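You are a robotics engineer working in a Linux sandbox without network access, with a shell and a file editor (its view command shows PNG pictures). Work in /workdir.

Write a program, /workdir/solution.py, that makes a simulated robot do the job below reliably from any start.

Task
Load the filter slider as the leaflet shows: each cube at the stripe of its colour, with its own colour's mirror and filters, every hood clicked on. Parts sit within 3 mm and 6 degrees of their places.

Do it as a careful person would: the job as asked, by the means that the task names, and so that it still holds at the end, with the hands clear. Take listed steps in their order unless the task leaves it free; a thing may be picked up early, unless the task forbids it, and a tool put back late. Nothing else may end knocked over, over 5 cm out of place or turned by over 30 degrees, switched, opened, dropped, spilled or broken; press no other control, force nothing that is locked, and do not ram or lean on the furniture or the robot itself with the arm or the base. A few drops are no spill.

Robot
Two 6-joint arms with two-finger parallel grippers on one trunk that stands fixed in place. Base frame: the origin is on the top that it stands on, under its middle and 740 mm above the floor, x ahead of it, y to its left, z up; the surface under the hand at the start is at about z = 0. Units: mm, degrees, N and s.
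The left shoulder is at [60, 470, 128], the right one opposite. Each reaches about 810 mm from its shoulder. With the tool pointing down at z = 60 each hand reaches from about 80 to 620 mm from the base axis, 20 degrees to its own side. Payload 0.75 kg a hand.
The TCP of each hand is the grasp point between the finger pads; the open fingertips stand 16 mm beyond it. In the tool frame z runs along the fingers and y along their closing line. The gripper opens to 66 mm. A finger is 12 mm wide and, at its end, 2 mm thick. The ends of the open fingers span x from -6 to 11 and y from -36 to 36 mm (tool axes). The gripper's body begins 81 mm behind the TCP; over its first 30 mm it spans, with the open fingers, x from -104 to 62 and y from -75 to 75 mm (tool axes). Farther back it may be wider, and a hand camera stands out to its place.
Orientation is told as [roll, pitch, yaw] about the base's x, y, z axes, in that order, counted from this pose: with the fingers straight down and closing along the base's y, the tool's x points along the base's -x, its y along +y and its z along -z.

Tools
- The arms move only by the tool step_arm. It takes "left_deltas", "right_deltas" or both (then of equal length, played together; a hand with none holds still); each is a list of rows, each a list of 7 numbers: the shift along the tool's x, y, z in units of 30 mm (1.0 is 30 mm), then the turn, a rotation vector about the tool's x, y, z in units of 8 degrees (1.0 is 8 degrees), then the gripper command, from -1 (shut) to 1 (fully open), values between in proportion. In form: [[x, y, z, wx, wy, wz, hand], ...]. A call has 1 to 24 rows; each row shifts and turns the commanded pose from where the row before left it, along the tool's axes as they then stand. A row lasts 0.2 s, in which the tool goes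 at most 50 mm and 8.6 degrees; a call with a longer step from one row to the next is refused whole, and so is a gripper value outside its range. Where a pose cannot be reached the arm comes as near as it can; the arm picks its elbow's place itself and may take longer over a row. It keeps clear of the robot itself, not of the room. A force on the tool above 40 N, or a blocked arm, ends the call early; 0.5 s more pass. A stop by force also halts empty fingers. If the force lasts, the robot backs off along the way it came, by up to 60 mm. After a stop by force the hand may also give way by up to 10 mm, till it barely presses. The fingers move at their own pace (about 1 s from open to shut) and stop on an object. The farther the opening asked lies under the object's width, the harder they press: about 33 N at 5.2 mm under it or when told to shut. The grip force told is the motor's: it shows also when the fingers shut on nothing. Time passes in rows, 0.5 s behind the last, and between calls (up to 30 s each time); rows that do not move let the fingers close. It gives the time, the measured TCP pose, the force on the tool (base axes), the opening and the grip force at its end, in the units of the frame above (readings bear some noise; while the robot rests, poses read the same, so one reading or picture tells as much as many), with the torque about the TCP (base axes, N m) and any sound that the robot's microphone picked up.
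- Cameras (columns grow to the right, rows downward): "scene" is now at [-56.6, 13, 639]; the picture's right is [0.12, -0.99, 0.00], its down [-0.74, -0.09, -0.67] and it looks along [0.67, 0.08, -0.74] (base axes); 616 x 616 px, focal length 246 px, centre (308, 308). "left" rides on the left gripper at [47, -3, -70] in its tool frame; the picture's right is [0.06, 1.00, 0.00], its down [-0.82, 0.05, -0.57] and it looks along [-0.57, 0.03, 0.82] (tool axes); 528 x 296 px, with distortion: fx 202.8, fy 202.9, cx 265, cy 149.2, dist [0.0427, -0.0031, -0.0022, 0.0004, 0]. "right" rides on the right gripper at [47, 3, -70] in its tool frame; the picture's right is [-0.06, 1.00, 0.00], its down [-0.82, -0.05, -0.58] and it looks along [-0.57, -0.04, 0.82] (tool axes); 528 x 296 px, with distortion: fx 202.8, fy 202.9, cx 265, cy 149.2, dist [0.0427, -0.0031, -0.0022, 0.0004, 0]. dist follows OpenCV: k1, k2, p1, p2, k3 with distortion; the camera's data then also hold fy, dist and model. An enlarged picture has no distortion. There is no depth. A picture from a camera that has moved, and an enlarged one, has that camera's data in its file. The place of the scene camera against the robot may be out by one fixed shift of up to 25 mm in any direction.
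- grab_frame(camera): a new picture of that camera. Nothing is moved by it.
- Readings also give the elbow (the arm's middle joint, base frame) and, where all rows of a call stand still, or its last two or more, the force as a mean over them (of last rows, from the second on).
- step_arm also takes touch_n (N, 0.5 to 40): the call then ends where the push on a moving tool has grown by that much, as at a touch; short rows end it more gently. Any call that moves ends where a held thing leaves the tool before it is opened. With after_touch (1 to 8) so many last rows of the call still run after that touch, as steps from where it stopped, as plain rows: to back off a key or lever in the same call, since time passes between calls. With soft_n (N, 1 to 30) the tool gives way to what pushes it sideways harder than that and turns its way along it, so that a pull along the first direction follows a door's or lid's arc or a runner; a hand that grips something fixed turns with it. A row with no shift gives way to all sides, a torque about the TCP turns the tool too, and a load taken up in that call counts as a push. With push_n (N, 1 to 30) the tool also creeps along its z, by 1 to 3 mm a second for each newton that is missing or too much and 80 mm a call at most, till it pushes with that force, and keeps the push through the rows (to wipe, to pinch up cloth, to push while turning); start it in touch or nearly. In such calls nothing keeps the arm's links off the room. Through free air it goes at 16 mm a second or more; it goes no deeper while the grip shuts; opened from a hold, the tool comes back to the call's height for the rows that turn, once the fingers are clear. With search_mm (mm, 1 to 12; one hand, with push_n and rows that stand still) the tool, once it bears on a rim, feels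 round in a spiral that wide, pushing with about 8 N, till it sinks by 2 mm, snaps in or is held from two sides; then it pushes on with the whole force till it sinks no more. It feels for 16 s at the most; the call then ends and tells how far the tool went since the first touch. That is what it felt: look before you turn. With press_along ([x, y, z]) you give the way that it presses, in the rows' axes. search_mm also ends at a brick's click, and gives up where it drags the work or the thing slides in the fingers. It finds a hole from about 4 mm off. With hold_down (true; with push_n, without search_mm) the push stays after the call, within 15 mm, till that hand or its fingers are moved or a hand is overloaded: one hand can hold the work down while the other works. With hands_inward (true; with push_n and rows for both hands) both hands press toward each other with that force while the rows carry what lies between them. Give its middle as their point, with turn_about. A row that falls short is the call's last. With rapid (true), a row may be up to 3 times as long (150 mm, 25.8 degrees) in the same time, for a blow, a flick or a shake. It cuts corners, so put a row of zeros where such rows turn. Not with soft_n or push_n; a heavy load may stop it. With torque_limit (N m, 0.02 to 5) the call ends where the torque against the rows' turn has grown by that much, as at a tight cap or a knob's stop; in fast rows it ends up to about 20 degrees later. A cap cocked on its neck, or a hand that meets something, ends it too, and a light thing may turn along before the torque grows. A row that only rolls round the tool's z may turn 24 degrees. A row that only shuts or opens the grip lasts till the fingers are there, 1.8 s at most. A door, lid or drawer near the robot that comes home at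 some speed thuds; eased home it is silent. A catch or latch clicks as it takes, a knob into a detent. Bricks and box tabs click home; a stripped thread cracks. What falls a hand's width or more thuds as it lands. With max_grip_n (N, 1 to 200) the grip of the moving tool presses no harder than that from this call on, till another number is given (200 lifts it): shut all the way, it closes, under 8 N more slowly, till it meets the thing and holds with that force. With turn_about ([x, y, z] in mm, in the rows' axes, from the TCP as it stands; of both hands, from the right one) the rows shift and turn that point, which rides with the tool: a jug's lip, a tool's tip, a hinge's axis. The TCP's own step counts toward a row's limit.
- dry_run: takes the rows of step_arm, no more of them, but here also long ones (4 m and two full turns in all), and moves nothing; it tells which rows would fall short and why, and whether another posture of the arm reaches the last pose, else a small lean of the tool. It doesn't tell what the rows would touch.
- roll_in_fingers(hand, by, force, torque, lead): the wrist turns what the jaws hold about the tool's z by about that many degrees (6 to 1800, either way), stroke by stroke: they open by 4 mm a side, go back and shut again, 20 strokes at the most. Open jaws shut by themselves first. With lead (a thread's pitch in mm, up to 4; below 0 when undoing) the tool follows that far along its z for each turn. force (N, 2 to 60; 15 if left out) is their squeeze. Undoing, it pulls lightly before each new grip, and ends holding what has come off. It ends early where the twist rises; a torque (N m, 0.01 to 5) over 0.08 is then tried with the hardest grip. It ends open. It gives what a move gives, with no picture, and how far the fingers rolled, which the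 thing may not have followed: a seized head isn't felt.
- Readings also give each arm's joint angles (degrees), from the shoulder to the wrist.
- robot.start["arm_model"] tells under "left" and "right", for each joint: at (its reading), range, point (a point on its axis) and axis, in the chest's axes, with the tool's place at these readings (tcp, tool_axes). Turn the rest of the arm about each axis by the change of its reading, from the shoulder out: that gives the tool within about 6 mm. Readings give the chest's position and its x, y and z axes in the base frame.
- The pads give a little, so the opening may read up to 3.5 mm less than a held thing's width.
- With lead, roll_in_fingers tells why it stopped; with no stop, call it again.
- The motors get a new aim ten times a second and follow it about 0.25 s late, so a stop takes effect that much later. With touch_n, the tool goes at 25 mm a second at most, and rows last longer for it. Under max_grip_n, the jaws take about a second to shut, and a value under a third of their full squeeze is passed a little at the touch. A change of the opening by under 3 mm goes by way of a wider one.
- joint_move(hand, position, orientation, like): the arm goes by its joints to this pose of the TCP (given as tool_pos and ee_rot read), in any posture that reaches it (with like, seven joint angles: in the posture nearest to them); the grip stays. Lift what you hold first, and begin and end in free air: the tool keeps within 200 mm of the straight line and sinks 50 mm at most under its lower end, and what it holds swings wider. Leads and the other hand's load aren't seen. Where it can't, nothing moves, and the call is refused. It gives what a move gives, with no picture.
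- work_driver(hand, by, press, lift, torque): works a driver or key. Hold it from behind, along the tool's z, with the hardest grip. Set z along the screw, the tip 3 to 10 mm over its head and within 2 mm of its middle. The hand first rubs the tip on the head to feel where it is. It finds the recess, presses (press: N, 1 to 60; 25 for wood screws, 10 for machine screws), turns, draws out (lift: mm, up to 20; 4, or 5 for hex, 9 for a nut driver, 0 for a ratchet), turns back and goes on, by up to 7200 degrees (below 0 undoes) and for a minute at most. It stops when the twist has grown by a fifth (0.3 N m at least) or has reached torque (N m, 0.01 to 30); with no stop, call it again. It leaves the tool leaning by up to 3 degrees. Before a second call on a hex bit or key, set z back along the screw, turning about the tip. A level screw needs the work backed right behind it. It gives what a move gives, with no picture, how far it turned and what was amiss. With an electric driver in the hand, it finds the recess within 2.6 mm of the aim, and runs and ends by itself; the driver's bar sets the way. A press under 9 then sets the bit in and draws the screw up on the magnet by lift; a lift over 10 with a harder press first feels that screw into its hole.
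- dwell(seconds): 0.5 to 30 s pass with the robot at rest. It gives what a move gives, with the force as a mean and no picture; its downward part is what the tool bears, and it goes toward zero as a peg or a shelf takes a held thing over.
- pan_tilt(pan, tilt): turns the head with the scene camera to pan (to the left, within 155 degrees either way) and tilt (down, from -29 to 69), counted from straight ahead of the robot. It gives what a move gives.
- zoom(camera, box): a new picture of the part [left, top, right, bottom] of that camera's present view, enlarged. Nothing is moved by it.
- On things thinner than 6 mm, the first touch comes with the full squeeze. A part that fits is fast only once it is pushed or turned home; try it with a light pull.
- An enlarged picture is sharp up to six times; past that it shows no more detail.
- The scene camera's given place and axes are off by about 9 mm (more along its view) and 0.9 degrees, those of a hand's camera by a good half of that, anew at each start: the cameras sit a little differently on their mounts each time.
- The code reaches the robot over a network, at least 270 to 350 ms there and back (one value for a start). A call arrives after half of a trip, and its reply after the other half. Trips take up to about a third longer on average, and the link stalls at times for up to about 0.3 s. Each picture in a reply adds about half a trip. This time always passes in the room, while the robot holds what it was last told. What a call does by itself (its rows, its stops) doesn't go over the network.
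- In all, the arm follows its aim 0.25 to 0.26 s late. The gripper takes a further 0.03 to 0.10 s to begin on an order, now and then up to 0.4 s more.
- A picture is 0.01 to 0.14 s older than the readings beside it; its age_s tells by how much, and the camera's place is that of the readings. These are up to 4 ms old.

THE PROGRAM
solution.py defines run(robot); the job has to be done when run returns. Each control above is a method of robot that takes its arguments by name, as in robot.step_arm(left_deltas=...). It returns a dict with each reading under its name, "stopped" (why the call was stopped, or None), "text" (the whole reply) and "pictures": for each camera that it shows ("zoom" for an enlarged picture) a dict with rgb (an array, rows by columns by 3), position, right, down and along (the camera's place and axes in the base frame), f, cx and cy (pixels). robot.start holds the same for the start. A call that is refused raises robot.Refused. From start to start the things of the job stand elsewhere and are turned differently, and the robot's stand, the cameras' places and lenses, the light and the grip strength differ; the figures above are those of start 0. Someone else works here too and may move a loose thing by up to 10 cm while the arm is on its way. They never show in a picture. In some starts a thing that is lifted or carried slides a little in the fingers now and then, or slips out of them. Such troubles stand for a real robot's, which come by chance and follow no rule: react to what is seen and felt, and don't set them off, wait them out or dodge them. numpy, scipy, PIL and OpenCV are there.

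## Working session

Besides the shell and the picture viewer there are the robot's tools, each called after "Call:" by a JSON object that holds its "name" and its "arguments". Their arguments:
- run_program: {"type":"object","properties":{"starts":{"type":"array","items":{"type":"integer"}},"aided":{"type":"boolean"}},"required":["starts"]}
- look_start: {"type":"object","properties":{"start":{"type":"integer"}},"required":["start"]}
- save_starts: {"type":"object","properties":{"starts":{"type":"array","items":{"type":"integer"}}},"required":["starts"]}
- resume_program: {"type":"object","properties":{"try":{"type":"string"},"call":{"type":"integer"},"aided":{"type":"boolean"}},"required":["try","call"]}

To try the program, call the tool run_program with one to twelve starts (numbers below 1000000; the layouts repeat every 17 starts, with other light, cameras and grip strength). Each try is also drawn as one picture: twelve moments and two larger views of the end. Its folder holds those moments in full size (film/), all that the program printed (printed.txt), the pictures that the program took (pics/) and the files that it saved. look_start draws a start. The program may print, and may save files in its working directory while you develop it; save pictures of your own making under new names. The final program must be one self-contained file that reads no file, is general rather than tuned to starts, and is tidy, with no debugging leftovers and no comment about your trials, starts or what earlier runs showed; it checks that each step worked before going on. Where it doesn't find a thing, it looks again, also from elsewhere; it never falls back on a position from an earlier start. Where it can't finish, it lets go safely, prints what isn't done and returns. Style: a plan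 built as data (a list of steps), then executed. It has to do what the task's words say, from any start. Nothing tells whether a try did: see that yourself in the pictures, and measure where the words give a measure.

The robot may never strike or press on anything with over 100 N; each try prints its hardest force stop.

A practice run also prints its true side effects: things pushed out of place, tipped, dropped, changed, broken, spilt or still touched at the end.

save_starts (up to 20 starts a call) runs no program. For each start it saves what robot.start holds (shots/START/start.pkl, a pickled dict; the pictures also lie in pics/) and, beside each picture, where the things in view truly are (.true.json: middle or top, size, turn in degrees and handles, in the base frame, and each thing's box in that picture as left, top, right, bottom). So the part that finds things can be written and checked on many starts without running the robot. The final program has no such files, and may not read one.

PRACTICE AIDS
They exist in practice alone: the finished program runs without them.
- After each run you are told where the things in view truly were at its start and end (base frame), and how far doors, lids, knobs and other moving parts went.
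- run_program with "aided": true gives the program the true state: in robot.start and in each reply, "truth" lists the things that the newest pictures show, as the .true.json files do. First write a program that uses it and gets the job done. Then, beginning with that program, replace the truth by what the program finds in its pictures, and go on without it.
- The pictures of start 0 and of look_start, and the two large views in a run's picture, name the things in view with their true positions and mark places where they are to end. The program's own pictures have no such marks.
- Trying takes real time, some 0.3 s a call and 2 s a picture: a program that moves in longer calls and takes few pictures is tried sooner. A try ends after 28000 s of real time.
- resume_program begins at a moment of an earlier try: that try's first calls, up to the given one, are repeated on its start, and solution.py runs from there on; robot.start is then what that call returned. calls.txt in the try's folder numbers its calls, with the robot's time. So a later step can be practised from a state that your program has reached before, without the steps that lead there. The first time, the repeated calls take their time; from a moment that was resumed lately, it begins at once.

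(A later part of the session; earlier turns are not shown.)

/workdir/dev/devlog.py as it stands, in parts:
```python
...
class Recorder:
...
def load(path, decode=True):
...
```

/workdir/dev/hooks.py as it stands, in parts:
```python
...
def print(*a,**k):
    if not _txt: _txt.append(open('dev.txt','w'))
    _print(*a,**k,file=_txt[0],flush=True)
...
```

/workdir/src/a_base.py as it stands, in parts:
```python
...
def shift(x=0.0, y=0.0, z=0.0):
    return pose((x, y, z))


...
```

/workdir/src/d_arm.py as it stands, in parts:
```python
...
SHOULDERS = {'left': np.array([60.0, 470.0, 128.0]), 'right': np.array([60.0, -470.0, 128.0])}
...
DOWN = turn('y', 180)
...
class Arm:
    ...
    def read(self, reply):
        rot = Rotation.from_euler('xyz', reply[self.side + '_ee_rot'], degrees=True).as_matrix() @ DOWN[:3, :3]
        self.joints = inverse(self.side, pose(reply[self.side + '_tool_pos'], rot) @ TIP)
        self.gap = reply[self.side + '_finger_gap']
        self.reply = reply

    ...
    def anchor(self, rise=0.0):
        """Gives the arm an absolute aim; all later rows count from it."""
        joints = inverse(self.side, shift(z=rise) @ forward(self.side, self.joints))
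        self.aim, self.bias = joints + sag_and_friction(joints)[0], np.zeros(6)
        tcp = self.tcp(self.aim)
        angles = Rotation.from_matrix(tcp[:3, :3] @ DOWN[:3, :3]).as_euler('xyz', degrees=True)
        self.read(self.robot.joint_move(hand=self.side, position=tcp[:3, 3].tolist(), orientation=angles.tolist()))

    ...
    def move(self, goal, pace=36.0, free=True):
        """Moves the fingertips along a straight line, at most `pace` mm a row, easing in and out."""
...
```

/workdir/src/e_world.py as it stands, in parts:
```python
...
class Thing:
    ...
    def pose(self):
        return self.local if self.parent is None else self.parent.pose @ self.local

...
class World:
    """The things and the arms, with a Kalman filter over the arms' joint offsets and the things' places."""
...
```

```bash
cd /workdir && cat src/d_arm.py src/e_world.py
```

```text
# ---------------------------------------------------------------- arms

SHOULDERS = {'left': np.array([60.0, 470.0, 128.0]), 'right': np.array([60.0, -470.0, 128.0])}
JOINT_RANGE = np.array([(-135, -98, 24, -100, 14, -166), (135, 66, 172, 100, 120, 166)])
TIP = shift(4.3, 0, 14.1)
DOWN = turn('y', 180)
WRIST = inv(shift(z=199.7) @ TIP)
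UPPER_ARM, FOREARM, ELBOW_BEND = np.hypot(60, 300), 300.0, np.arctan2(60, 300)
STRETCH = 596.0


def forward(side, q):
    """The pose of the fingertips' middle at these joint angles."""
    return (pose(SHOULDERS[side]) @ turn('z', q[0]) @ turn('y', q[1]) @ shift(60, 0, 300) @ turn('y', q[2])
            @ shift(z=FOREARM) @ turn('z', q[3]) @ turn('y', q[4]) @ turn('z', q[5]) @ inv(WRIST))


def wrist_from(side, tip):
    return (tip @ WRIST)[:3, 3] - SHOULDERS[side]


def inverse(side, tip):
    """The joint angles that bring the fingertips to a pose, or as near as the arm's length allows."""
    wrist = wrist_from(side, tip)
    bend = np.arccos(np.clip((wrist @ wrist - UPPER_ARM ** 2 - FOREARM ** 2) / (2 * UPPER_ARM * FOREARM), -1, 1))
    lean = (np.arctan2(norm(wrist[:2]), wrist[2]) - ELBOW_BEND
            - np.arctan2(FOREARM * np.sin(bend), UPPER_ARM + FOREARM * np.cos(bend)))
    q = np.array([np.arctan2(wrist[1], wrist[0]), lean, bend + ELBOW_BEND]) / DEG
    r = (turn('z', q[0]) @ turn('y', q[1] + q[2])).T @ tip
    return np.r_[q, np.arctan2([r[1, 2], norm(r[:2, 2]), r[2, 1]], [r[0, 2], r[2, 2], -r[2, 0]]) / DEG]


def reachable(side, tip, stretch=STRETCH):
    q = inverse(side, tip)
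    return norm(wrist_from(side, tip)) <= stretch and bool(((q > JOINT_RANGE[0]) & (q < JOINT_RANGE[1])).all())


def leaned(side, tip):
    """The pose itself or, where that is too far, one with the hand leaning back toward the shoulder."""
    outward = tip[:2, 3] - SHOULDERS[side][:2]
    axis = np.array([outward[1], -outward[0], 0.0]) / norm(outward)
    for degrees in range(40):
        out = pose(tip[:3, 3], Rotation.from_rotvec(axis * degrees * DEG).as_matrix() @ tip[:3, :3])
        if norm(wrist_from(side, out)) <= STRETCH:
            break
    return out


def between(side, start, goal, shares):
    """Poses on a straight line of the fingertips, turned as if the joints ran evenly."""
    first, last = inverse(side, start), inverse(side, goal)
    poses = [pose(start[:3, 3] + s * (goal[:3, 3] - start[:3, 3]), forward(side, first + s * (last - first))[:3, :3])
             for s in shares]
    return [tip if s == 1 else leaned(side, tip) for s, tip in zip(shares, poses)]


def jacobian_of(function, x, step=1e-3):
    base = function(x)
    return np.column_stack([(function(x + step * unit) - base) / step for unit in np.eye(len(x))])


def sag_and_friction(q):
    """How far gravity holds each joint off its aim, and half the play in which friction holds it still."""
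    fore = np.sin((q[1] + q[2]) * DEG)
    out = UPPER_ARM * np.sin(q[1] * DEG + ELBOW_BEND) + FOREARM * fore
    sag = np.array([0, -0.0022 * out, -0.45 * fore, 0, 0, 0])
    return sag, np.array([0.1, 0.08 + 0.0012 * abs(out), 0.27, 0.04, 0.07, 0.02])


class Arm:
    """One arm: what it was told, what it reads, and how its readings differ from the truth."""

    def __init__(self, robot, side):
        self.robot, self.side = robot, side
        self.offsets = np.zeros(6)
        self.heading = np.zeros(6)
        self.bias = np.zeros(6)
        self.aim = None
        self.opening = 66.0
        self.read(robot.start)
        self.lens = Picture(robot.start['pictures'][side])
        self.told_mount = inv(forward(side, self.joints)) @ self.lens.told
        self.mount = self.told_mount

    @property
    def pose(self):
        return forward(self.side, self.joints + self.offsets)

    def read(self, reply):
        rot = Rotation.from_euler('xyz', reply[self.side + '_ee_rot'], degrees=True).as_matrix() @ DOWN[:3, :3]
        self.joints = inverse(self.side, pose(reply[self.side + '_tool_pos'], rot) @ TIP)
        self.gap = reply[self.side + '_finger_gap']
        self.reply = reply

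    def tcp(self, q):
        return forward(self.side, q) @ inv(TIP)

    def anchor(self, rise=0.0):
        """Gives the arm an absolute aim; all later rows count from it."""
        joints = inverse(self.side, shift(z=rise) @ forward(self.side, self.joints))
        self.aim, self.bias = joints + sag_and_friction(joints)[0], np.zeros(6)
        tcp = self.tcp(self.aim)
        angles = Rotation.from_matrix(tcp[:3, :3] @ DOWN[:3, :3]).as_euler('xyz', degrees=True)
        self.read(self.robot.joint_move(hand=self.side, position=tcp[:3, 3].tolist(), orientation=angles.tolist()))

    def send(self, aims):
        """Plays joint aims as rows, split where a step is longer than a row may be.

        The motors ignore very small changes, so the rows end with a little roll that makes the last aim exact.
        """
        rows = []
        for aim in [*aims[:-1], aims[-1] - (0, 0, 0, 0, 0, 1.3), aims[-1]]:
            whole = log(inv(self.tcp(self.aim)) @ self.tcp(aim))
            count = int(max(norm(whole[:3]) / 44, norm(whole[3:]) / DEG / 7.6)) + 1
            for q in np.linspace(self.aim, aim, count + 1)[1:]:
                step = log(inv(self.tcp(self.aim)) @ self.tcp(q))
                rows.append([*(step[:3] / 30), *(step[3:] / DEG / 8), self.opening / 33 - 1])
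                self.aim = q
        for part in np.array_split(rows, (len(rows) + 23) // 24):
            self.read(self.robot.step_arm(**{self.side + '_deltas': part.tolist()}))
            if self.reply['stopped']:
                self.aim, self.bias = self.joints + sag_and_friction(self.joints)[0], np.zeros(6)
                raise Trouble(f"the {self.side} arm was stopped: {self.reply['stopped']}")

    def follow(self, path, free=True):
        """Runs through true joint angles, aiming past each by what sag and friction will hold back."""
        heading, last, aims = self.heading, self.joints, []
        for q in np.array(path) - self.offsets:
            moving = np.abs(q - last) > 0.04
            heading, last = np.where(moving, np.sign(q - last), heading), np.where(moving, q, last)
            sag, friction = sag_and_friction(q)
            aims.append(q + sag + friction * heading + self.bias)
        before = self.joints
        self.send(aims)
        self.heading = heading
        if free:
            short = q - self.joints
            held = (len(path) < 3) & (np.abs(self.joints - before) < np.maximum(0.5 * np.abs(q - before), 0.1))
            self.heading = np.where(held, np.clip(heading + short / friction, -1, 1), heading)
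            self.bias = np.clip(self.bias + 0.7 * (short - friction * (self.heading - heading)), -1.5, 1.5)

    def move(self, goal, pace=36.0, free=True):
        """Moves the fingertips along a straight line, at most `pace` mm a row, easing in and out."""
        start = self.pose
        swing = np.abs(inverse(self.side, goal) - inverse(self.side, start))
        angle = max(norm(log(inv(start) @ goal)[3:]) / DEG, swing[5] - swing[0])
        count = int(1.4 * max(norm(goal[:3, 3] - start[:3, 3]) / pace, angle / 7.0)) + 2
        even = np.arange(1, count + 1) / count
        shares = np.r_[(even - 0.4 * np.sin(2 * np.pi * even) / (2 * np.pi))[:-1], 1.0]
        self.follow([inverse(self.side, tip) for tip in between(self.side, start, goal, shares)], free)

    def settle(self, goal, tolerance, tool=np.eye(4), tries=6):
        """Corrects until the frame `tool`, which rides with the hand, is within `tolerance` of `goal`.

        The wrist's joints run more finely than the arm's, so they work alone where that is enough.
        """
        def miss(q):
            return log(inv(goal) @ forward(self.side, q) @ tool) / tolerance

        for _ in range(tries):
            q = self.joints + self.offsets
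            error = miss(q)
            if np.abs(error).max() <= 1:
                return True
            slope = jacobian_of(miss, q)
            step = np.r_[np.zeros(3), np.linalg.lstsq(slope[:, 3:], -error, rcond=None)[0]]
            if np.abs(error + slope @ step).max() > 0.8:
                step = np.linalg.solve(slope.T @ slope + np.diag([4.0, 4.0, 4.0, 0.5, 0.5, 0.1]), -slope.T @ error)
            self.follow([q + np.where(np.abs(step) > 0.04, step, 0.0)])
        return np.abs(miss(self.joints + self.offsets)).max() <= 1

    def grip(self, opening):
        self.opening = opening
        self.send([self.aim])

    def picture(self, points=None, box=None):
        """An enlarged picture from the hand's camera, of a box or of the surroundings of these points."""
        self.lens.eye = self.pose @ self.mount
        picture = enlarged(self.robot, self.side, box or box_round(self.lens, points))
        picture.eye = self.lens.eye
        return picture

    def find_fingers(self):
        """Measures where the camera sits against the fingertips; tells whether they showed clearly."""
        self.grip(30.0)
        self.grip(30.0)
        picture = self.picture(box=[155, 80, 375, 203])
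        picture.eye = self.told_mount
        bodies = [Body(finger_shape(self.gap), pose(depth * picture.eye[:3, 2]), spread(4, 4, 4, 0.7, 0.7, 0.7))
                  for depth in range(-28, 29, 7)]
        for body in bodies:
            locate([picture], body, [body], 22, [0], 1.4, 2)
        best = max(bodies, key=lambda body: body.found)
        self.mount = inv(best.pose) @ self.told_mount
        return best.share > 0.7


def enlarged(robot, camera, box):
    return Picture(robot.zoom(camera=camera, box=[float(v) for v in box])['pictures']['zoom'])


def box_round(lens, points):
    """The smallest sharp box of the camera's own proportions that shows the points."""
    uv = np.clip(lens.pixels(points), 0, lens.size)
    size = lens.size * np.clip((np.ptp(uv, axis=0) / lens.size).max(), 1 / 6, 1.0)
    corner = np.clip((uv.min(0) + uv.max(0) - size) / 2, 0, lens.size - size)
    return np.r_[corner, corner + size]
# ---------------------------------------------------------------- the things and where they are

SIZES = {'slider': (266, 84, 26), 'rack': (180, 132, 49), 'cube': (56, 56, CUBE_TOP), 'hood': (56, 56, KNOB_TOP),
         **{kind: (*size, OPTIC_TOP) for kind, size in OPTICS.items()}}
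PLAY = {'cube': spread(0.6, 0.6, 0.4, 0.5, 0.5, 1.2), 'hood': spread(0.6, 0.6, 0.6, 0.7, 0.7, 1.2),
        **{kind: spread(0.6, 0.6, 0.5, 1.5, 1.2, 1.5) for kind in OPTICS}}
GRIP_PLAY = spread(1.2, 0.5, 1.5, 2.0, 3.0, 1.2)
SIGHTING_NOISE = spread(0.7, 0.7, 0.9, 0.4, 0.4, 0.4)


class Thing:
    """A part on the table (no parent), in a seat of another part, or in a hand."""

    def __init__(self, kind, colour=None, local=None, parent=None):
        self.kind, self.colour, self.local, self.parent = kind, colour, local, parent

    def __str__(self):
        return f'{self.colour} {self.kind}' if self.colour else self.kind

    @property
    def pose(self):
        return self.local if self.parent is None else self.parent.pose @ self.local

    @property
    def root(self):
        return self.parent.root if isinstance(self.parent, Thing) else self

    def corners(self, margin=0.0, where=None):
        length, width, height = SIZES[self.kind]
        outline = rectangle(length + 2 * margin, width + 2 * margin)
        return apply(self.pose if where is None else where, np.r_[lifted(outline, 0), lifted(outline, height)])


class World:
    """The things and the arms, with a Kalman filter over the arms' joint offsets and the things' places."""

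    def __init__(self, robot):
        self.robot = robot
        self.arms = {side: Arm(robot, side) for side in SHOULDERS}
        self.things = []
        self.walls = []
        self.rows = {arm: np.arange(6) + 6 * k for k, arm in enumerate(self.arms.values())}
        self.doubt = np.eye(12) * 1.8 ** 2

    def put(self, thing, where, mm, degrees):
        """Notes that a thing stands loose on the table, about at this pose."""
        if thing not in self.rows:
            self.rows[thing] = len(self.doubt) + np.arange(3)
            self.doubt = np.pad(self.doubt, (0, 3))
        if thing not in self.things:
            self.things.append(thing)
        thing.parent, thing.local = None, flat(where[0, 3], where[1, 3], yaw_of(where))
        rows = self.rows[thing]
        self.doubt[rows] = self.doubt[:, rows] = 0.0
        self.doubt[rows, rows] = np.array([mm, mm, degrees]) ** 2.0

    def children(self, parent):
        return [thing for thing in self.things if thing.parent is parent]

    def held(self, arm):
        return next(iter(self.children(arm)), None)

    def whole(self, thing, without=None):
        """The shape of a thing together with all that sits in it."""
        shape = Shape()
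        shape.add(SHAPES[thing.kind], np.eye(4))
        for child in self.children(thing):
            if child is not without:
                shape.add(self.whole(child, without), child.local)
        return shape

    def linearised(self, arm, root):
        """The filter's rows that bear on how an arm sees a thing, and how that view changes with them."""
        def view(x):
            return inv(forward(arm.side, arm.joints + arm.offsets + x[:6])) @ shift(*x[6:8]) @ root.pose @ turn('z', x[8])

        back = inv(view(np.zeros(9)))
        return np.r_[self.rows[arm], self.rows[root]], jacobian_of(lambda x: log(back @ view(x)), np.zeros(9))

    def learn(self, arm, root, seen):
        """Takes in that a thing on the table was seen at this pose."""
        miss = log(inv(root.pose) @ seen)
        for moved in (False, True):
            if moved:
                self.put(root, root.pose, 30, 20)
            rows, slope = self.linearised(arm, root)
            expected = slope @ self.doubt[np.ix_(rows, rows)] @ slope.T + np.diag(SIGHTING_NOISE ** 2)
            if miss @ np.linalg.solve(expected, miss) < 25:
                break
        gain = self.doubt[:, rows] @ slope.T @ np.linalg.inv(expected)
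        self.doubt = self.doubt - gain @ expected @ gain.T
        change = gain @ miss
        for owner, own in self.rows.items():
            if isinstance(owner, Arm):
                owner.offsets = owner.offsets + change[own]
            elif owner.parent is None:
                owner.local = shift(*change[own[:2]]) @ owner.local @ turn('z', change[own[2]])

    def see(self, arm, thing, points=None, guess=None):
        """Pictures a thing with the hand's camera and returns its pose, in the frame of the arm's pose.

        What the hand holds is fitted in the same picture. With a `guess` from a moment ago no search is made.
        """
        root, held = thing.root, self.held(arm)
        self.doubt[self.rows[arm], self.rows[arm]] += 0.08 ** 2
        rows, slope = self.linearised(arm, root)
        sigma = np.sqrt(np.diag(slope @ self.doubt[np.ix_(rows, rows)] @ slope.T) + 4 * SIGHTING_NOISE ** 2)
        radius = min(8 + 2.5 * sigma[:2].max(), 45.0)
        picture = arm.picture(thing.corners(radius) if points is None else points)
        inner = inv(root.pose) @ thing.pose
        base = Body(self.whole(root), root.pose if guess is None else guess @ inv(inner), sigma)
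        others = [Body(finger_shape(arm.gap), arm.pose, matched=False, margin=1.5)]
        others += [Body(self.whole(other), other.pose, matched=False, margin=3.0) for other in self.things
                   if other.parent is None and other is not root and norm((other.pose - thing.pose)[:2, 3]) < 220]
        load = [Body(SHAPES[held.kind], held.pose, GRIP_PLAY)] if held else []
        if load:
            fit([picture], load + others[:1], (2.5, 1.5, 1.0, 0.6))
            others.append(Body(load[0].shape, load[0].pose, matched=False, margin=2.0))
        if guess is None:
            swing = 2.5 * sigma[5] / DEG
            locate([picture], base, [base] + others, radius, np.arange(-int(swing / 3), int(swing / 3) + 1) * 3.0)
        body = base
        if thing is not root:
            base.shape = self.whole(root, thing)
            body = Body(self.whole(thing), inner, PLAY[thing.kind], base)
        bodies = list(dict.fromkeys([base, body])) + load + (others[:-1] if load else others)
        fit([picture], bodies, (1.5, 1.0, 0.7, 0.5, 0.4, 0.3))
        if body.share < 0.4:
            raise Trouble(f'the {thing} does not show where it was expected')
        in_hand = inv(arm.pose) @ body.pose
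        if load:
            held.local = inv(arm.pose) @ load[0].pose
        self.learn(arm, root, base.pose)
        return arm.pose @ in_hand
```

```bash
cd /workdir && cat dev/hooks.py dev/proto.py dev/exp1.py dev/devlog.py dev/build.py
```

```text
# ---- dev hooks
import sys as _sys; _sys.path.insert(0,'/workdir/dev')
import devlog as _dl, os as _os
np.set_printoptions(precision=2,suppress=True,linewidth=200)
_last={}; _n=[0]
_print=print; _txt=[]
def print(*a,**k):
    if not _txt: _txt.append(open('dev.txt','w'))
    _print(*a,**k,file=_txt[0],flush=True)
_fit0=fit
def fit(pictures,bodies,*a,**k):
    _fit0(pictures,bodies,*a,**k); _last['fit']=(pictures[0],bodies)
def _draw(pic,bodies,scale=1.5,text=''):
    im=cv2.resize(pic.rgb,None,fx=scale,fy=scale,interpolation=cv2.INTER_CUBIC)
    for b in bodies:
        if not b.matched: continue
        i,l,uv,n,side=edge_samples(pic,b,bodies)
        if not len(i): continue
        off,tr=seek_edges(pic,uv,n,side,3)
        for p,o,t in zip(uv,off,tr):
            cv2.circle(im,tuple(np.rint(((p+.5)*scale-.5)*16).astype(int)),16,(255,255,0) if t>.25 and abs(o)<1.1 else (255,0,255),-1,cv2.LINE_AA,4)
    for c,w in (((0,0,0),3),((255,255,255),1)): cv2.putText(im,text,(4,16),0,.5,c,w,cv2.LINE_AA)
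    return im
def _save(tag):
    if 'fit' not in _last: return
    _os.makedirs('ov',exist_ok=True); _n[0]+=1; pic,bodies=_last['fit']
    t='%d %s '%(_n[0],tag)+' '.join('%d/%d'%(b.found,b.seen) for b in bodies if b.matched)
    cv2.imwrite('ov/%03d.jpg'%_n[0],_draw(pic,bodies,text=t)[...,::-1],[cv2.IMWRITE_JPEG_QUALITY,88]); return t
def _tw(T): e=log(T); return np.r_[e[:3],e[3:]/DEG]
def _wrap(cls,name):
    f0=getattr(cls,name)
    def f(self,*a,**k):
        try: return f0(self,*a,**k)
        finally: print('   ',_save(name+' '+' '.join(str(x) for x in a if isinstance(x,Thing))))
    setattr(cls,name,f)
_wrap(World,'see'); _wrap(Arm,'find_fingers')
_send0=Arm.send
def _send(self,aims):
    b=self.joints.copy()
    try: _send0(self,aims)
    finally:
        self.robot.note('send',dict(side=self.side,aims=np.array(aims),before=b,after=self.joints.copy(),offsets=self.offsets.copy()))
        for l in self.reply['text'].split('\n'):
            if 'sound' in l or 'click' in l or 'heard' in l: print('    SOUND',l)
Arm.send=_send
def truth_world(world,truth,start_pic):
    """coarse map from the truth (aided runs only)"""
    eye=Picture(start_pic); eye.eye=eye.told; rng=np.random.default_rng(0)
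    get=lambda n:[t for t in truth if t['name']==n]
    P=lambda t:flat(t['centre'][0],t['centre'][1],t['yaw'])
    world.slider=Thing('slider'); world.put(world.slider,P(get('filter slider')[0])@shift(-13),5,1.5)
    for t in get('filter cube'): world.put(Thing('cube'),P(t),5,2)
    for t in get('light hood'): world.put(Thing('hood'),P(t),5,2)
    op=[t for t in truth if t['name'] in OPTICS]; c=np.mean([t['centre'] for t in op],0)
    world.rack=Thing('rack'); world.put(world.rack,flat(c[0],c[1],op[0]['yaw']),5,1.5)
    cols=['green','blue','red','red','blue','blue','green','red','green']
    for t in op:
        l=apply(inv(world.rack.pose),t['centre']); k=int(np.argmin([norm(p[:2,3]-l[:2]) for p in RACK_PLACES]))
        world.things.append(Thing(t['name'],cols[k],RACK_PLACES[k],world.rack))
def travel(arm,goal,z=135):
    a=arm.pose
    if a[2,3]<z-5: arm.move(leaned(arm.side,shift(z=z-a[2,3])@a))
    top=leaned(arm.side,shift(z=max(0,z-goal[2,3]))@goal)
    arm.move(top)
    if goal[2,3]<z-5: arm.move(leaned(arm.side,goal))
def state(arm,tag,goal=None,tool=np.eye(4)):
    r=arm.reply; s=arm.side
    print(' ',tag,'t',r['time'],'gap',arm.gap,'F',r[s+'_force'],'' if goal is None else _tw(inv(goal)@arm.pose@tool))
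def pick(w,arm,thing,grasp,opening,above):
    arm.opening=opening
    travel(arm,shift(z=above+55)@thing.pose@grasp@shift(20))
    seen=w.see(arm,thing,None if thing.parent is None else thing.corners(45))
    arm.move(leaned(arm.side,shift(z=above+14)@seen@grasp@shift(5))); state(arm,'over',shift(z=above+14)@seen@grasp@shift(5))
    seen=w.see(arm,thing,thing.corners(8,seen),seen); print('  seen vs map',_tw(inv(thing.pose)@seen),'offsets',arm.offsets)
    arm.move(shift(z=above)@seen@grasp,10); ok=arm.settle(shift(z=above)@seen@grasp,spread(1,1,2.5,1.2,1.2,1)); state(arm,'near',shift(z=above)@seen@grasp)
    arm.move(seen@grasp,8); state(arm,'down',seen@grasp); arm.settle(seen@grasp,spread(1.2,.8,1.2,1.2,1.2,1)); state(arm,'down2',seen@grasp)
    arm.picture(thing.corners(8,seen))
    arm.grip(0); state(arm,'shut',seen@grasp)
    arm.picture(thing.corners(8,seen))
    local=inv(arm.pose)@seen; 
    e=log(inv(grasp)@inv(local)); local=inv(grasp@exp(e*[1,0,1,1,1,0])); thing.parent,thing.local=arm,local
    arm.move(leaned(arm.side,shift(z=45)@arm.pose),10,free=False); state(arm,'lifted')
    pic=arm.picture(thing.corners(6)); b=Body(SHAPES[thing.kind],thing.pose,GRIP_PLAY); fit([pic],[b,Body(finger_shape(arm.gap),arm.pose,matched=False,margin=1.5)]); print(_save('held'),_tw(inv(thing.pose)@b.pose))
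    thing.local=inv(arm.pose)@b.pose
def insert(w,arm,thing,host,seat,depth,release,press=0.5):
    travel(arm,shift(z=depth+40)@host.pose@seat@inv(thing.local))
    seen=w.see(arm,host,np.r_[thing.corners(3),thing.corners(40,host.pose@seat)])
    g=lambda up:seen@seat@shift(z=up)
    arm.move(leaned(arm.side,g(depth+16)@inv(thing.local))); state(arm,'over',g(depth+16),thing.local)
    for k in range(2):
        was=thing.local; seen=w.see(arm,host,np.r_[thing.corners(3),thing.corners(14,g(0))[:4]+(0,0,depth)],seen); print('   held change',_tw(inv(was)@thing.local))
        if k==0: arm.move(g(depth+4)@inv(thing.local),6)
        state(arm,'hover',g(depth+4),thing.local); t0=arm.reply['time']
        ok=arm.settle(g(depth+4),spread(.6,.6,2.2,1,1,.8),thing.local,10); state(arm,'settled %s'%ok,g(depth+4),thing.local)
        if k and t0==arm.reply['time']: break
    arm.move(g(depth-5)@inv(thing.local),2,free=False); state(arm,'entered',g(depth-5),thing.local)
    was=thing.local; seen=w.see(arm,host,np.r_[thing.corners(3),thing.corners(14,g(0))[:4]+(0,0,depth)],seen); print('   held change',_tw(inv(was)@thing.local)); state(arm,'entered',g(depth-5),thing.local)
    if _tw(inv(g(depth))@thing.pose)[2]>-1.5: print('BLOCKED'); arm.move(leaned(arm.side,g(depth+20)@inv(thing.local)),8); return False
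    arm.move(g(-press)@inv(thing.local),3,free=False); state(arm,'down',g(0),thing.local)
    arm.picture(thing.corners(14))
    arm.grip(release); state(arm,'open',g(0),thing.local)
    thing.parent,thing.local=host,seat
    arm.move(leaned(arm.side,shift(z=50)@arm.pose),10); arm.move(arm.pose@shift(20))
    a=w.see(arm,thing,thing.corners(20)); bs=_last['fit'][1]; print('  seat',_tw(inv(seat)@bs[1].local))
    return True
def options(arm,thing,dest,grasps):
    out=[]
    for g in grasps:
        ps=[thing.pose@g,dest@g,shift(z=35)@dest@g]
        if all(reachable(arm.side,p) for p in ps): out.append((max(abs(inverse(arm.side,p)[5]) for p in ps),g))
    return sorted(out,key=lambda o:o[0])
def run(robot):
    robot=_dl.Recorder(robot); w=World(robot); truth_world(w,robot.start['truth'],robot.start['pictures']['scene'])
    L,R=w.arms['left'],w.arms['right']
    for a in (L,R):
        a.anchor(max(0,280-a.pose[2,3])); a.move(shift(300,SHOULDERS[a.side][1],270)@DOWN); print(a.find_fingers(),_tw(inv(a.told_mount)@a.mount))
    cubes=[t for t in w.things if t.kind=='cube']; hoods=[t for t in w.things if t.kind=='hood']
    k=int(np.argmin([max(norm((w.slider.pose@p)[:2,3]-SHOULDERS[s][:2]) for s in SHOULDERS) for p in POCKETS])); cube=min(cubes,key=lambda c:abs(norm(c.pose[:2,3]-SHOULDERS['right'][:2])-300))
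    g=options(R,cube,w.slider.pose@POCKETS[k],[turn('z',y)@shift(z=16)@DOWN for y in (0,90,180,270)])[0][1]
    print('CUBE'); pick(w,R,cube,g,66,22)
    for i in range(3):
        if insert(w,R,cube,w.slider,POCKETS[k],5,66): break
    travel(R,shift(300,-470,200)@DOWN)
    for kind in OPTICS:
        o=[t for t in w.things if t.kind==kind][0]
        g=options(L,o,cube.pose@SLOTS[kind],[turn('z',y)@shift(z=34)@DOWN for y in (0,180)])[0][1]
        print(kind); pick(w,L,o,g,22,14)
        for i in range(3):
            if insert(w,L,o,cube,SLOTS[kind],30,11): break
        else: return
    travel(L,shift(300,470,200)@DOWN)
    hood=min(hoods,key=lambda c:norm(c.pose[:2,3]-SHOULDERS['right'][:2]))
    g=options(R,hood,cube.pose@HOOD_SEAT,[turn('z',y)@shift(z=9)@DOWN for y in (0,90,180,270)])[0][1]
    print('HOOD'); pick(w,R,hood,g,66,22)
    for i in range(3):
        if insert(w,R,hood,cube,HOOD_SEAT,21,66,4): break
    travel(R,shift(300,-470,200)@DOWN)
"""Development only: records every call and reply of a try."""
import pickle, cv2, numpy as np
class Recorder:
    def __init__(self, robot, path='log.pkl'):
        self._r = robot; self._f = open(path, 'wb'); self.Refused = robot.Refused; self.start = robot.start
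        self._dump('start', {}, robot.start)
    def _dump(self, name, kw, rep):
        if isinstance(rep, dict):
            rep = dict(rep)
            rep['pictures'] = {c: dict(p, rgb=cv2.imencode('.png', p['rgb'])[1]) for c, p in rep.get('pictures', {}).items()}
        pickle.dump((name, kw, rep), self._f); self._f.flush()
    def note(self, tag, data):
        self._dump('note', {'tag': tag, 'data': data}, None)
    def __getattr__(self, name):
        fn = getattr(self._r, name)
        def call(**kw):
            try:
                rep = fn(**kw)
            except self.Refused as e:
                self._dump(name, kw, 'REFUSED ' + str(e)); raise
            self._dump(name, kw, rep); return rep
        return call
def load(path, decode=True):
    out = []
    with open(path, 'rb') as f:
        while True:
            try: name, kw, rep = pickle.load(f)
            except (EOFError, pickle.UnpicklingError): break
            if decode and isinstance(rep, dict):
                for p in rep['pictures'].values(): p['rgb'] = cv2.imdecode(p['rgb'], -1)
            out.append((name, kw, rep))
    return out
def sheet(ims, cols, path, scale=1.0):
    h = max(i.shape[0] for i in ims); w = max(i.shape[1] for i in ims)
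    rows = (len(ims) + cols - 1) // cols
    g = np.zeros((rows * h, cols * w, 3), np.uint8)
    for k, i in enumerate(ims):
        g[k // cols * h:k // cols * h + i.shape[0], k % cols * w:k % cols * w + i.shape[1]] = i
    if scale != 1: g = cv2.resize(g, None, fx=scale, fy=scale, interpolation=cv2.INTER_AREA if scale < 1 else cv2.INTER_CUBIC)
    cv2.imwrite(path, g[..., ::-1])
def plot(panels, path, w=1300, h=170):
    """panels: list of (title, [(xs, ys, colour, line?)])"""
    ims = []
    for title, series in panels:
        im = np.full((h, w, 3), 255, np.uint8)
        X = np.concatenate([s[0] for s in series]); Y = np.concatenate([s[1] for s in series])
        fx = lambda x: 45 + (np.asarray(x) - X.min()) / max(np.ptp(X), 1e-9) * (w - 55)
        fy = lambda y: h - 8 - (np.asarray(y) - Y.min()) / max(np.ptp(Y), 1e-9) * (h - 16)
        st = min((s for s in (.05, .1, .2, .5, 1, 2, 5, 10, 20, 50, 100) if np.ptp(Y) / s < 7), default=200)
        for y in np.arange(np.ceil(Y.min() / st) * st, Y.max(), st):
            cv2.line(im, (45, int(fy(y))), (w, int(fy(y))), (220,) * 3); cv2.putText(im, '%g' % round(y, 2), (2, int(fy(y)) + 4), 0, .4, (0, 0, 0))
        for xs, ys, c, line in series:
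            P = np.rint(np.c_[fx(xs), fy(ys)]).astype(np.int32)
            if line: cv2.polylines(im, [P], False, c, 1, cv2.LINE_AA)
            for p in P: cv2.circle(im, tuple(p), 1 if line else 2, c, -1)
        cv2.putText(im, title, (50, 14), 0, .5, (0, 0, 0)); im[-1] = 0; ims.append(im)
    sheet(ims, 1, path)
import sys,glob
src='\n\n'.join(open(f).read().rstrip('\n')+'\n' for f in sorted(glob.glob('/workdir/src/*.py')))
for f in sys.argv[1:]: src+='\n\n'+open(f).read()
open('/workdir/solution.py','w').write(src)
```

```bash
cd /workdir && ls runs shots/0 shots/0/pics tmp start0/pics; python - <<'E'
import json,pickle
print(open('shots/0/pics/000_scene.true.json').read()[:3500])
s=pickle.load(open('shots/0/start.pkl','rb'))
print(s.keys()); print({k:v for k,v in s['pictures']['scene'].items() if k!='rgb'})
E
```

```text
runs:
002_start6
003_start6
004_start6
005_start1
005_start10
005_start2
005_start4
006_start14
006_start6
007_start2
007_start3
008_start2
009_start11
009_start2
009_start3
009_start4
010_start3
010_start4
011_start11
011_start2
011_start3

shots/0:
pics
start.pkl

shots/0/pics:
000_left.json
000_left.png
000_left.true.json
000_right.json
000_right.png
000_right.true.json
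000_scene.json
000_scene.png
000_scene.true.json

start0/pics:
000_left.json
000_left.png
000_right.json
000_right.png
000_scene.json
000_scene.png

tmp:
a.png
an1.py
an2.py
an3.py
b.png
bp.py
c.png
f.pkl
fing.py
fing2.py
fr.pkl
fr.py
fr2.py
grid0.png
grid1.png
grid2.png
kin.py
meas.py
meas2.py
meas3.py
meas4.py
reach.py
views.pkl
{"time_s": 0.0, "things": [{"name": "filter slider", "centre": [278.0, 113.0, 13.0], "size": [266.0, 84.0, 26.0], "yaw": 126.0, "tilt": 0, "foot_top_z": [0.0, 26.0], "box": [240, 336, 331, 396]}, {"name": "filter cube", "centre": [239.0, -243.0, 18.0], "size": [56.0, 56.0, 36.0], "yaw": -38.0, "tilt": 0, "foot_top_z": [0.0, 36.0], "box": [397, 376, 428, 409]}, {"name": "mirror", "centre": [326.0, 386.0, 27.0], "size": [34.0, 5.0, 44.0], "yaw": -95.0, "tilt": 0, "foot_top_z": [5.0, 49.0], "box": [193, 334, 205, 342]}, {"name": "narrow filter", "centre": [368.0, 322.0, 27.0], "size": [22.0, 6.0, 44.0], "yaw": -95.0, "tilt": 0, "foot_top_z": [5.0, 49.0], "box": [220, 325, 228, 333]}, {"name": "wide filter", "centre": [373.0, 382.0, 27.0], "size": [29.0, 6.0, 44.0], "yaw": -95.0, "tilt": 0, "foot_top_z": [5.0, 49.0], "box": [201, 321, 212, 330]}, {"name": "filter cube", "centre": [342.0, -312.0, 18.0], "size": [56.0, 56.0, 36.0], "yaw": -153.0, "tilt": 0, "foot_top_z": [0.0, 36.0], "box": [416, 349, 447, 374]}, {"name": "mirror", "centre": [415.0, 317.0, 27.0], "size": [34.0, 5.0, 44.0], "yaw": -95.0, "tilt": 0, "foot_top_z": [5.0, 49.0], "box": [225, 313, 236, 322]}, {"name": "narrow filter", "centre": [331.0, 446.0, 27.0], "size": [22.0, 6.0, 44.0], "yaw": -95.0, "tilt": 0, "foot_top_z": [5.0, 49.0], "box": [176, 330, 186, 338]}, {"name": "wide filter", "centre": [427.0, 437.0, 27.0], "size": [29.0, 6.0, 44.0], "yaw": -95.0, "tilt": 0, "foot_top_z":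 [5.0, 49.0], "box": [192, 307, 202, 316]}, {"name": "filter cube", "centre": [314.0, -72.0, 18.0], "size": [56.0, 56.0, 36.0], "yaw": 155.0, "tilt": 0, "foot_top_z": [0.0, 36.0], "box": [336, 347, 362, 375]}, {"name": "mirror", "centre": [379.0, 442.0, 27.0], "size": [34.0, 5.0, 44.0], "yaw": -95.0, "tilt": 0, "foot_top_z": [5.0, 49.0], "box": [183, 318, 196, 327]}, {"name": "narrow filter", "centre": [421.0, 377.0, 27.0], "size": [22.0, 6.0, 44.0], "yaw": -95.0, "tilt": 0, "foot_top_z": [5.0, 49.0], "box": [209, 310, 218, 318]}, {"name": "wide filter", "centre": [320.0, 327.0, 27.0], "size": [29.0, 6.0, 44.0], "yaw": -95.0, "tilt": 0, "foot_top_z": [5.0, 49.0], "box": [212, 337, 223, 346]}, {"name": "light hood", "centre": [417.0, -99.0, 19.0], "size": [56.0, 56.0, 37.0], "yaw": -119.0, "tilt": 0, "foot_top_z": [0.0, 37.0], "box": [345, 322, 370, 346]}, {"name": "light hood", "centre": [514.0, -125.0, 19.0], "size": [56.0, 56.0, 37.0], "yaw": 98.0, "tilt": 0, "foot_top_z": [0.0, 37.0], "box": [355, 307, 364, 321]}, {"name": "light hood", "centre": [571.0, -296.0, 19.0], "size": [56.0, 56.0, 37.0], "yaw": 62.0, "tilt": 0, "foot_top_z": [0.0, 37.0], "box": [401, 297, 421, 315]}]}
dict_keys(['stopped', 'text', 'time', 'left_tool_pos', 'left_ee_rot', 'left_force', 'left_moment', 'left_finger_gap', 'left_grasp_force', 'left_joint angles', 'left_elbow', 'right_tool_pos', 'right_ee_rot', 'right_force', 'right_moment', 'right_finger_gap', 'right_grasp_force', 'right_joint angles', 'right_elbow', 'chest position', 'chest axes', 'head pan, tilt', 'pictures', 'arm_model'])
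{'position': array([-56.6,  13. , 639. ]), 'right': array([ 0.1245, -0.9922,  0.    ]), 'down': array([-0.7357, -0.0923, -0.671 ]), 'along': array([ 0.6658,  0.0836, -0.7415]), 'f': 245.5, 'cx': 308.0, 'cy': 308.0, 'age_s': 0.022}
```

View /workdir/start0/pics/000_scene.png

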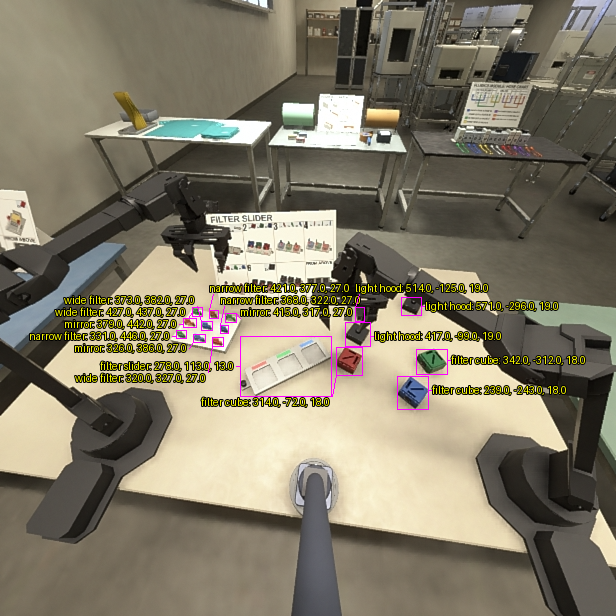

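```bash
cd /workdir && cat > dev/exp4.py <<'E'
def run(robot):
    robot=_dl.Recorder(robot); w=World(robot)
    for a in w.arms.values():
        a.anchor(max(0,240-a.pose[2,3])); a.move(shift(260,SHOULDERS[a.side][1]*1.1,290)@DOWN)
    r=robot.pan_tilt(pan=0,tilt=50)
    robot.grab_frame(camera='scene')
    for j in range(2):
        for i in range(4):
            robot.zoom(camera='scene',box=[154*i,154+154*j,154*i+154,308+154*j])
    robot.grab_frame(camera='scene')
E
python dev/build.py dev/hooks.py dev/exp4.py; cat runs/011_start11/printed.txt | head -30; ls runs/011_start11
```

```text
calls.txt
dev.txt
film
film.png
log.pkl
ov
pics
printed.txt
solution.py
```

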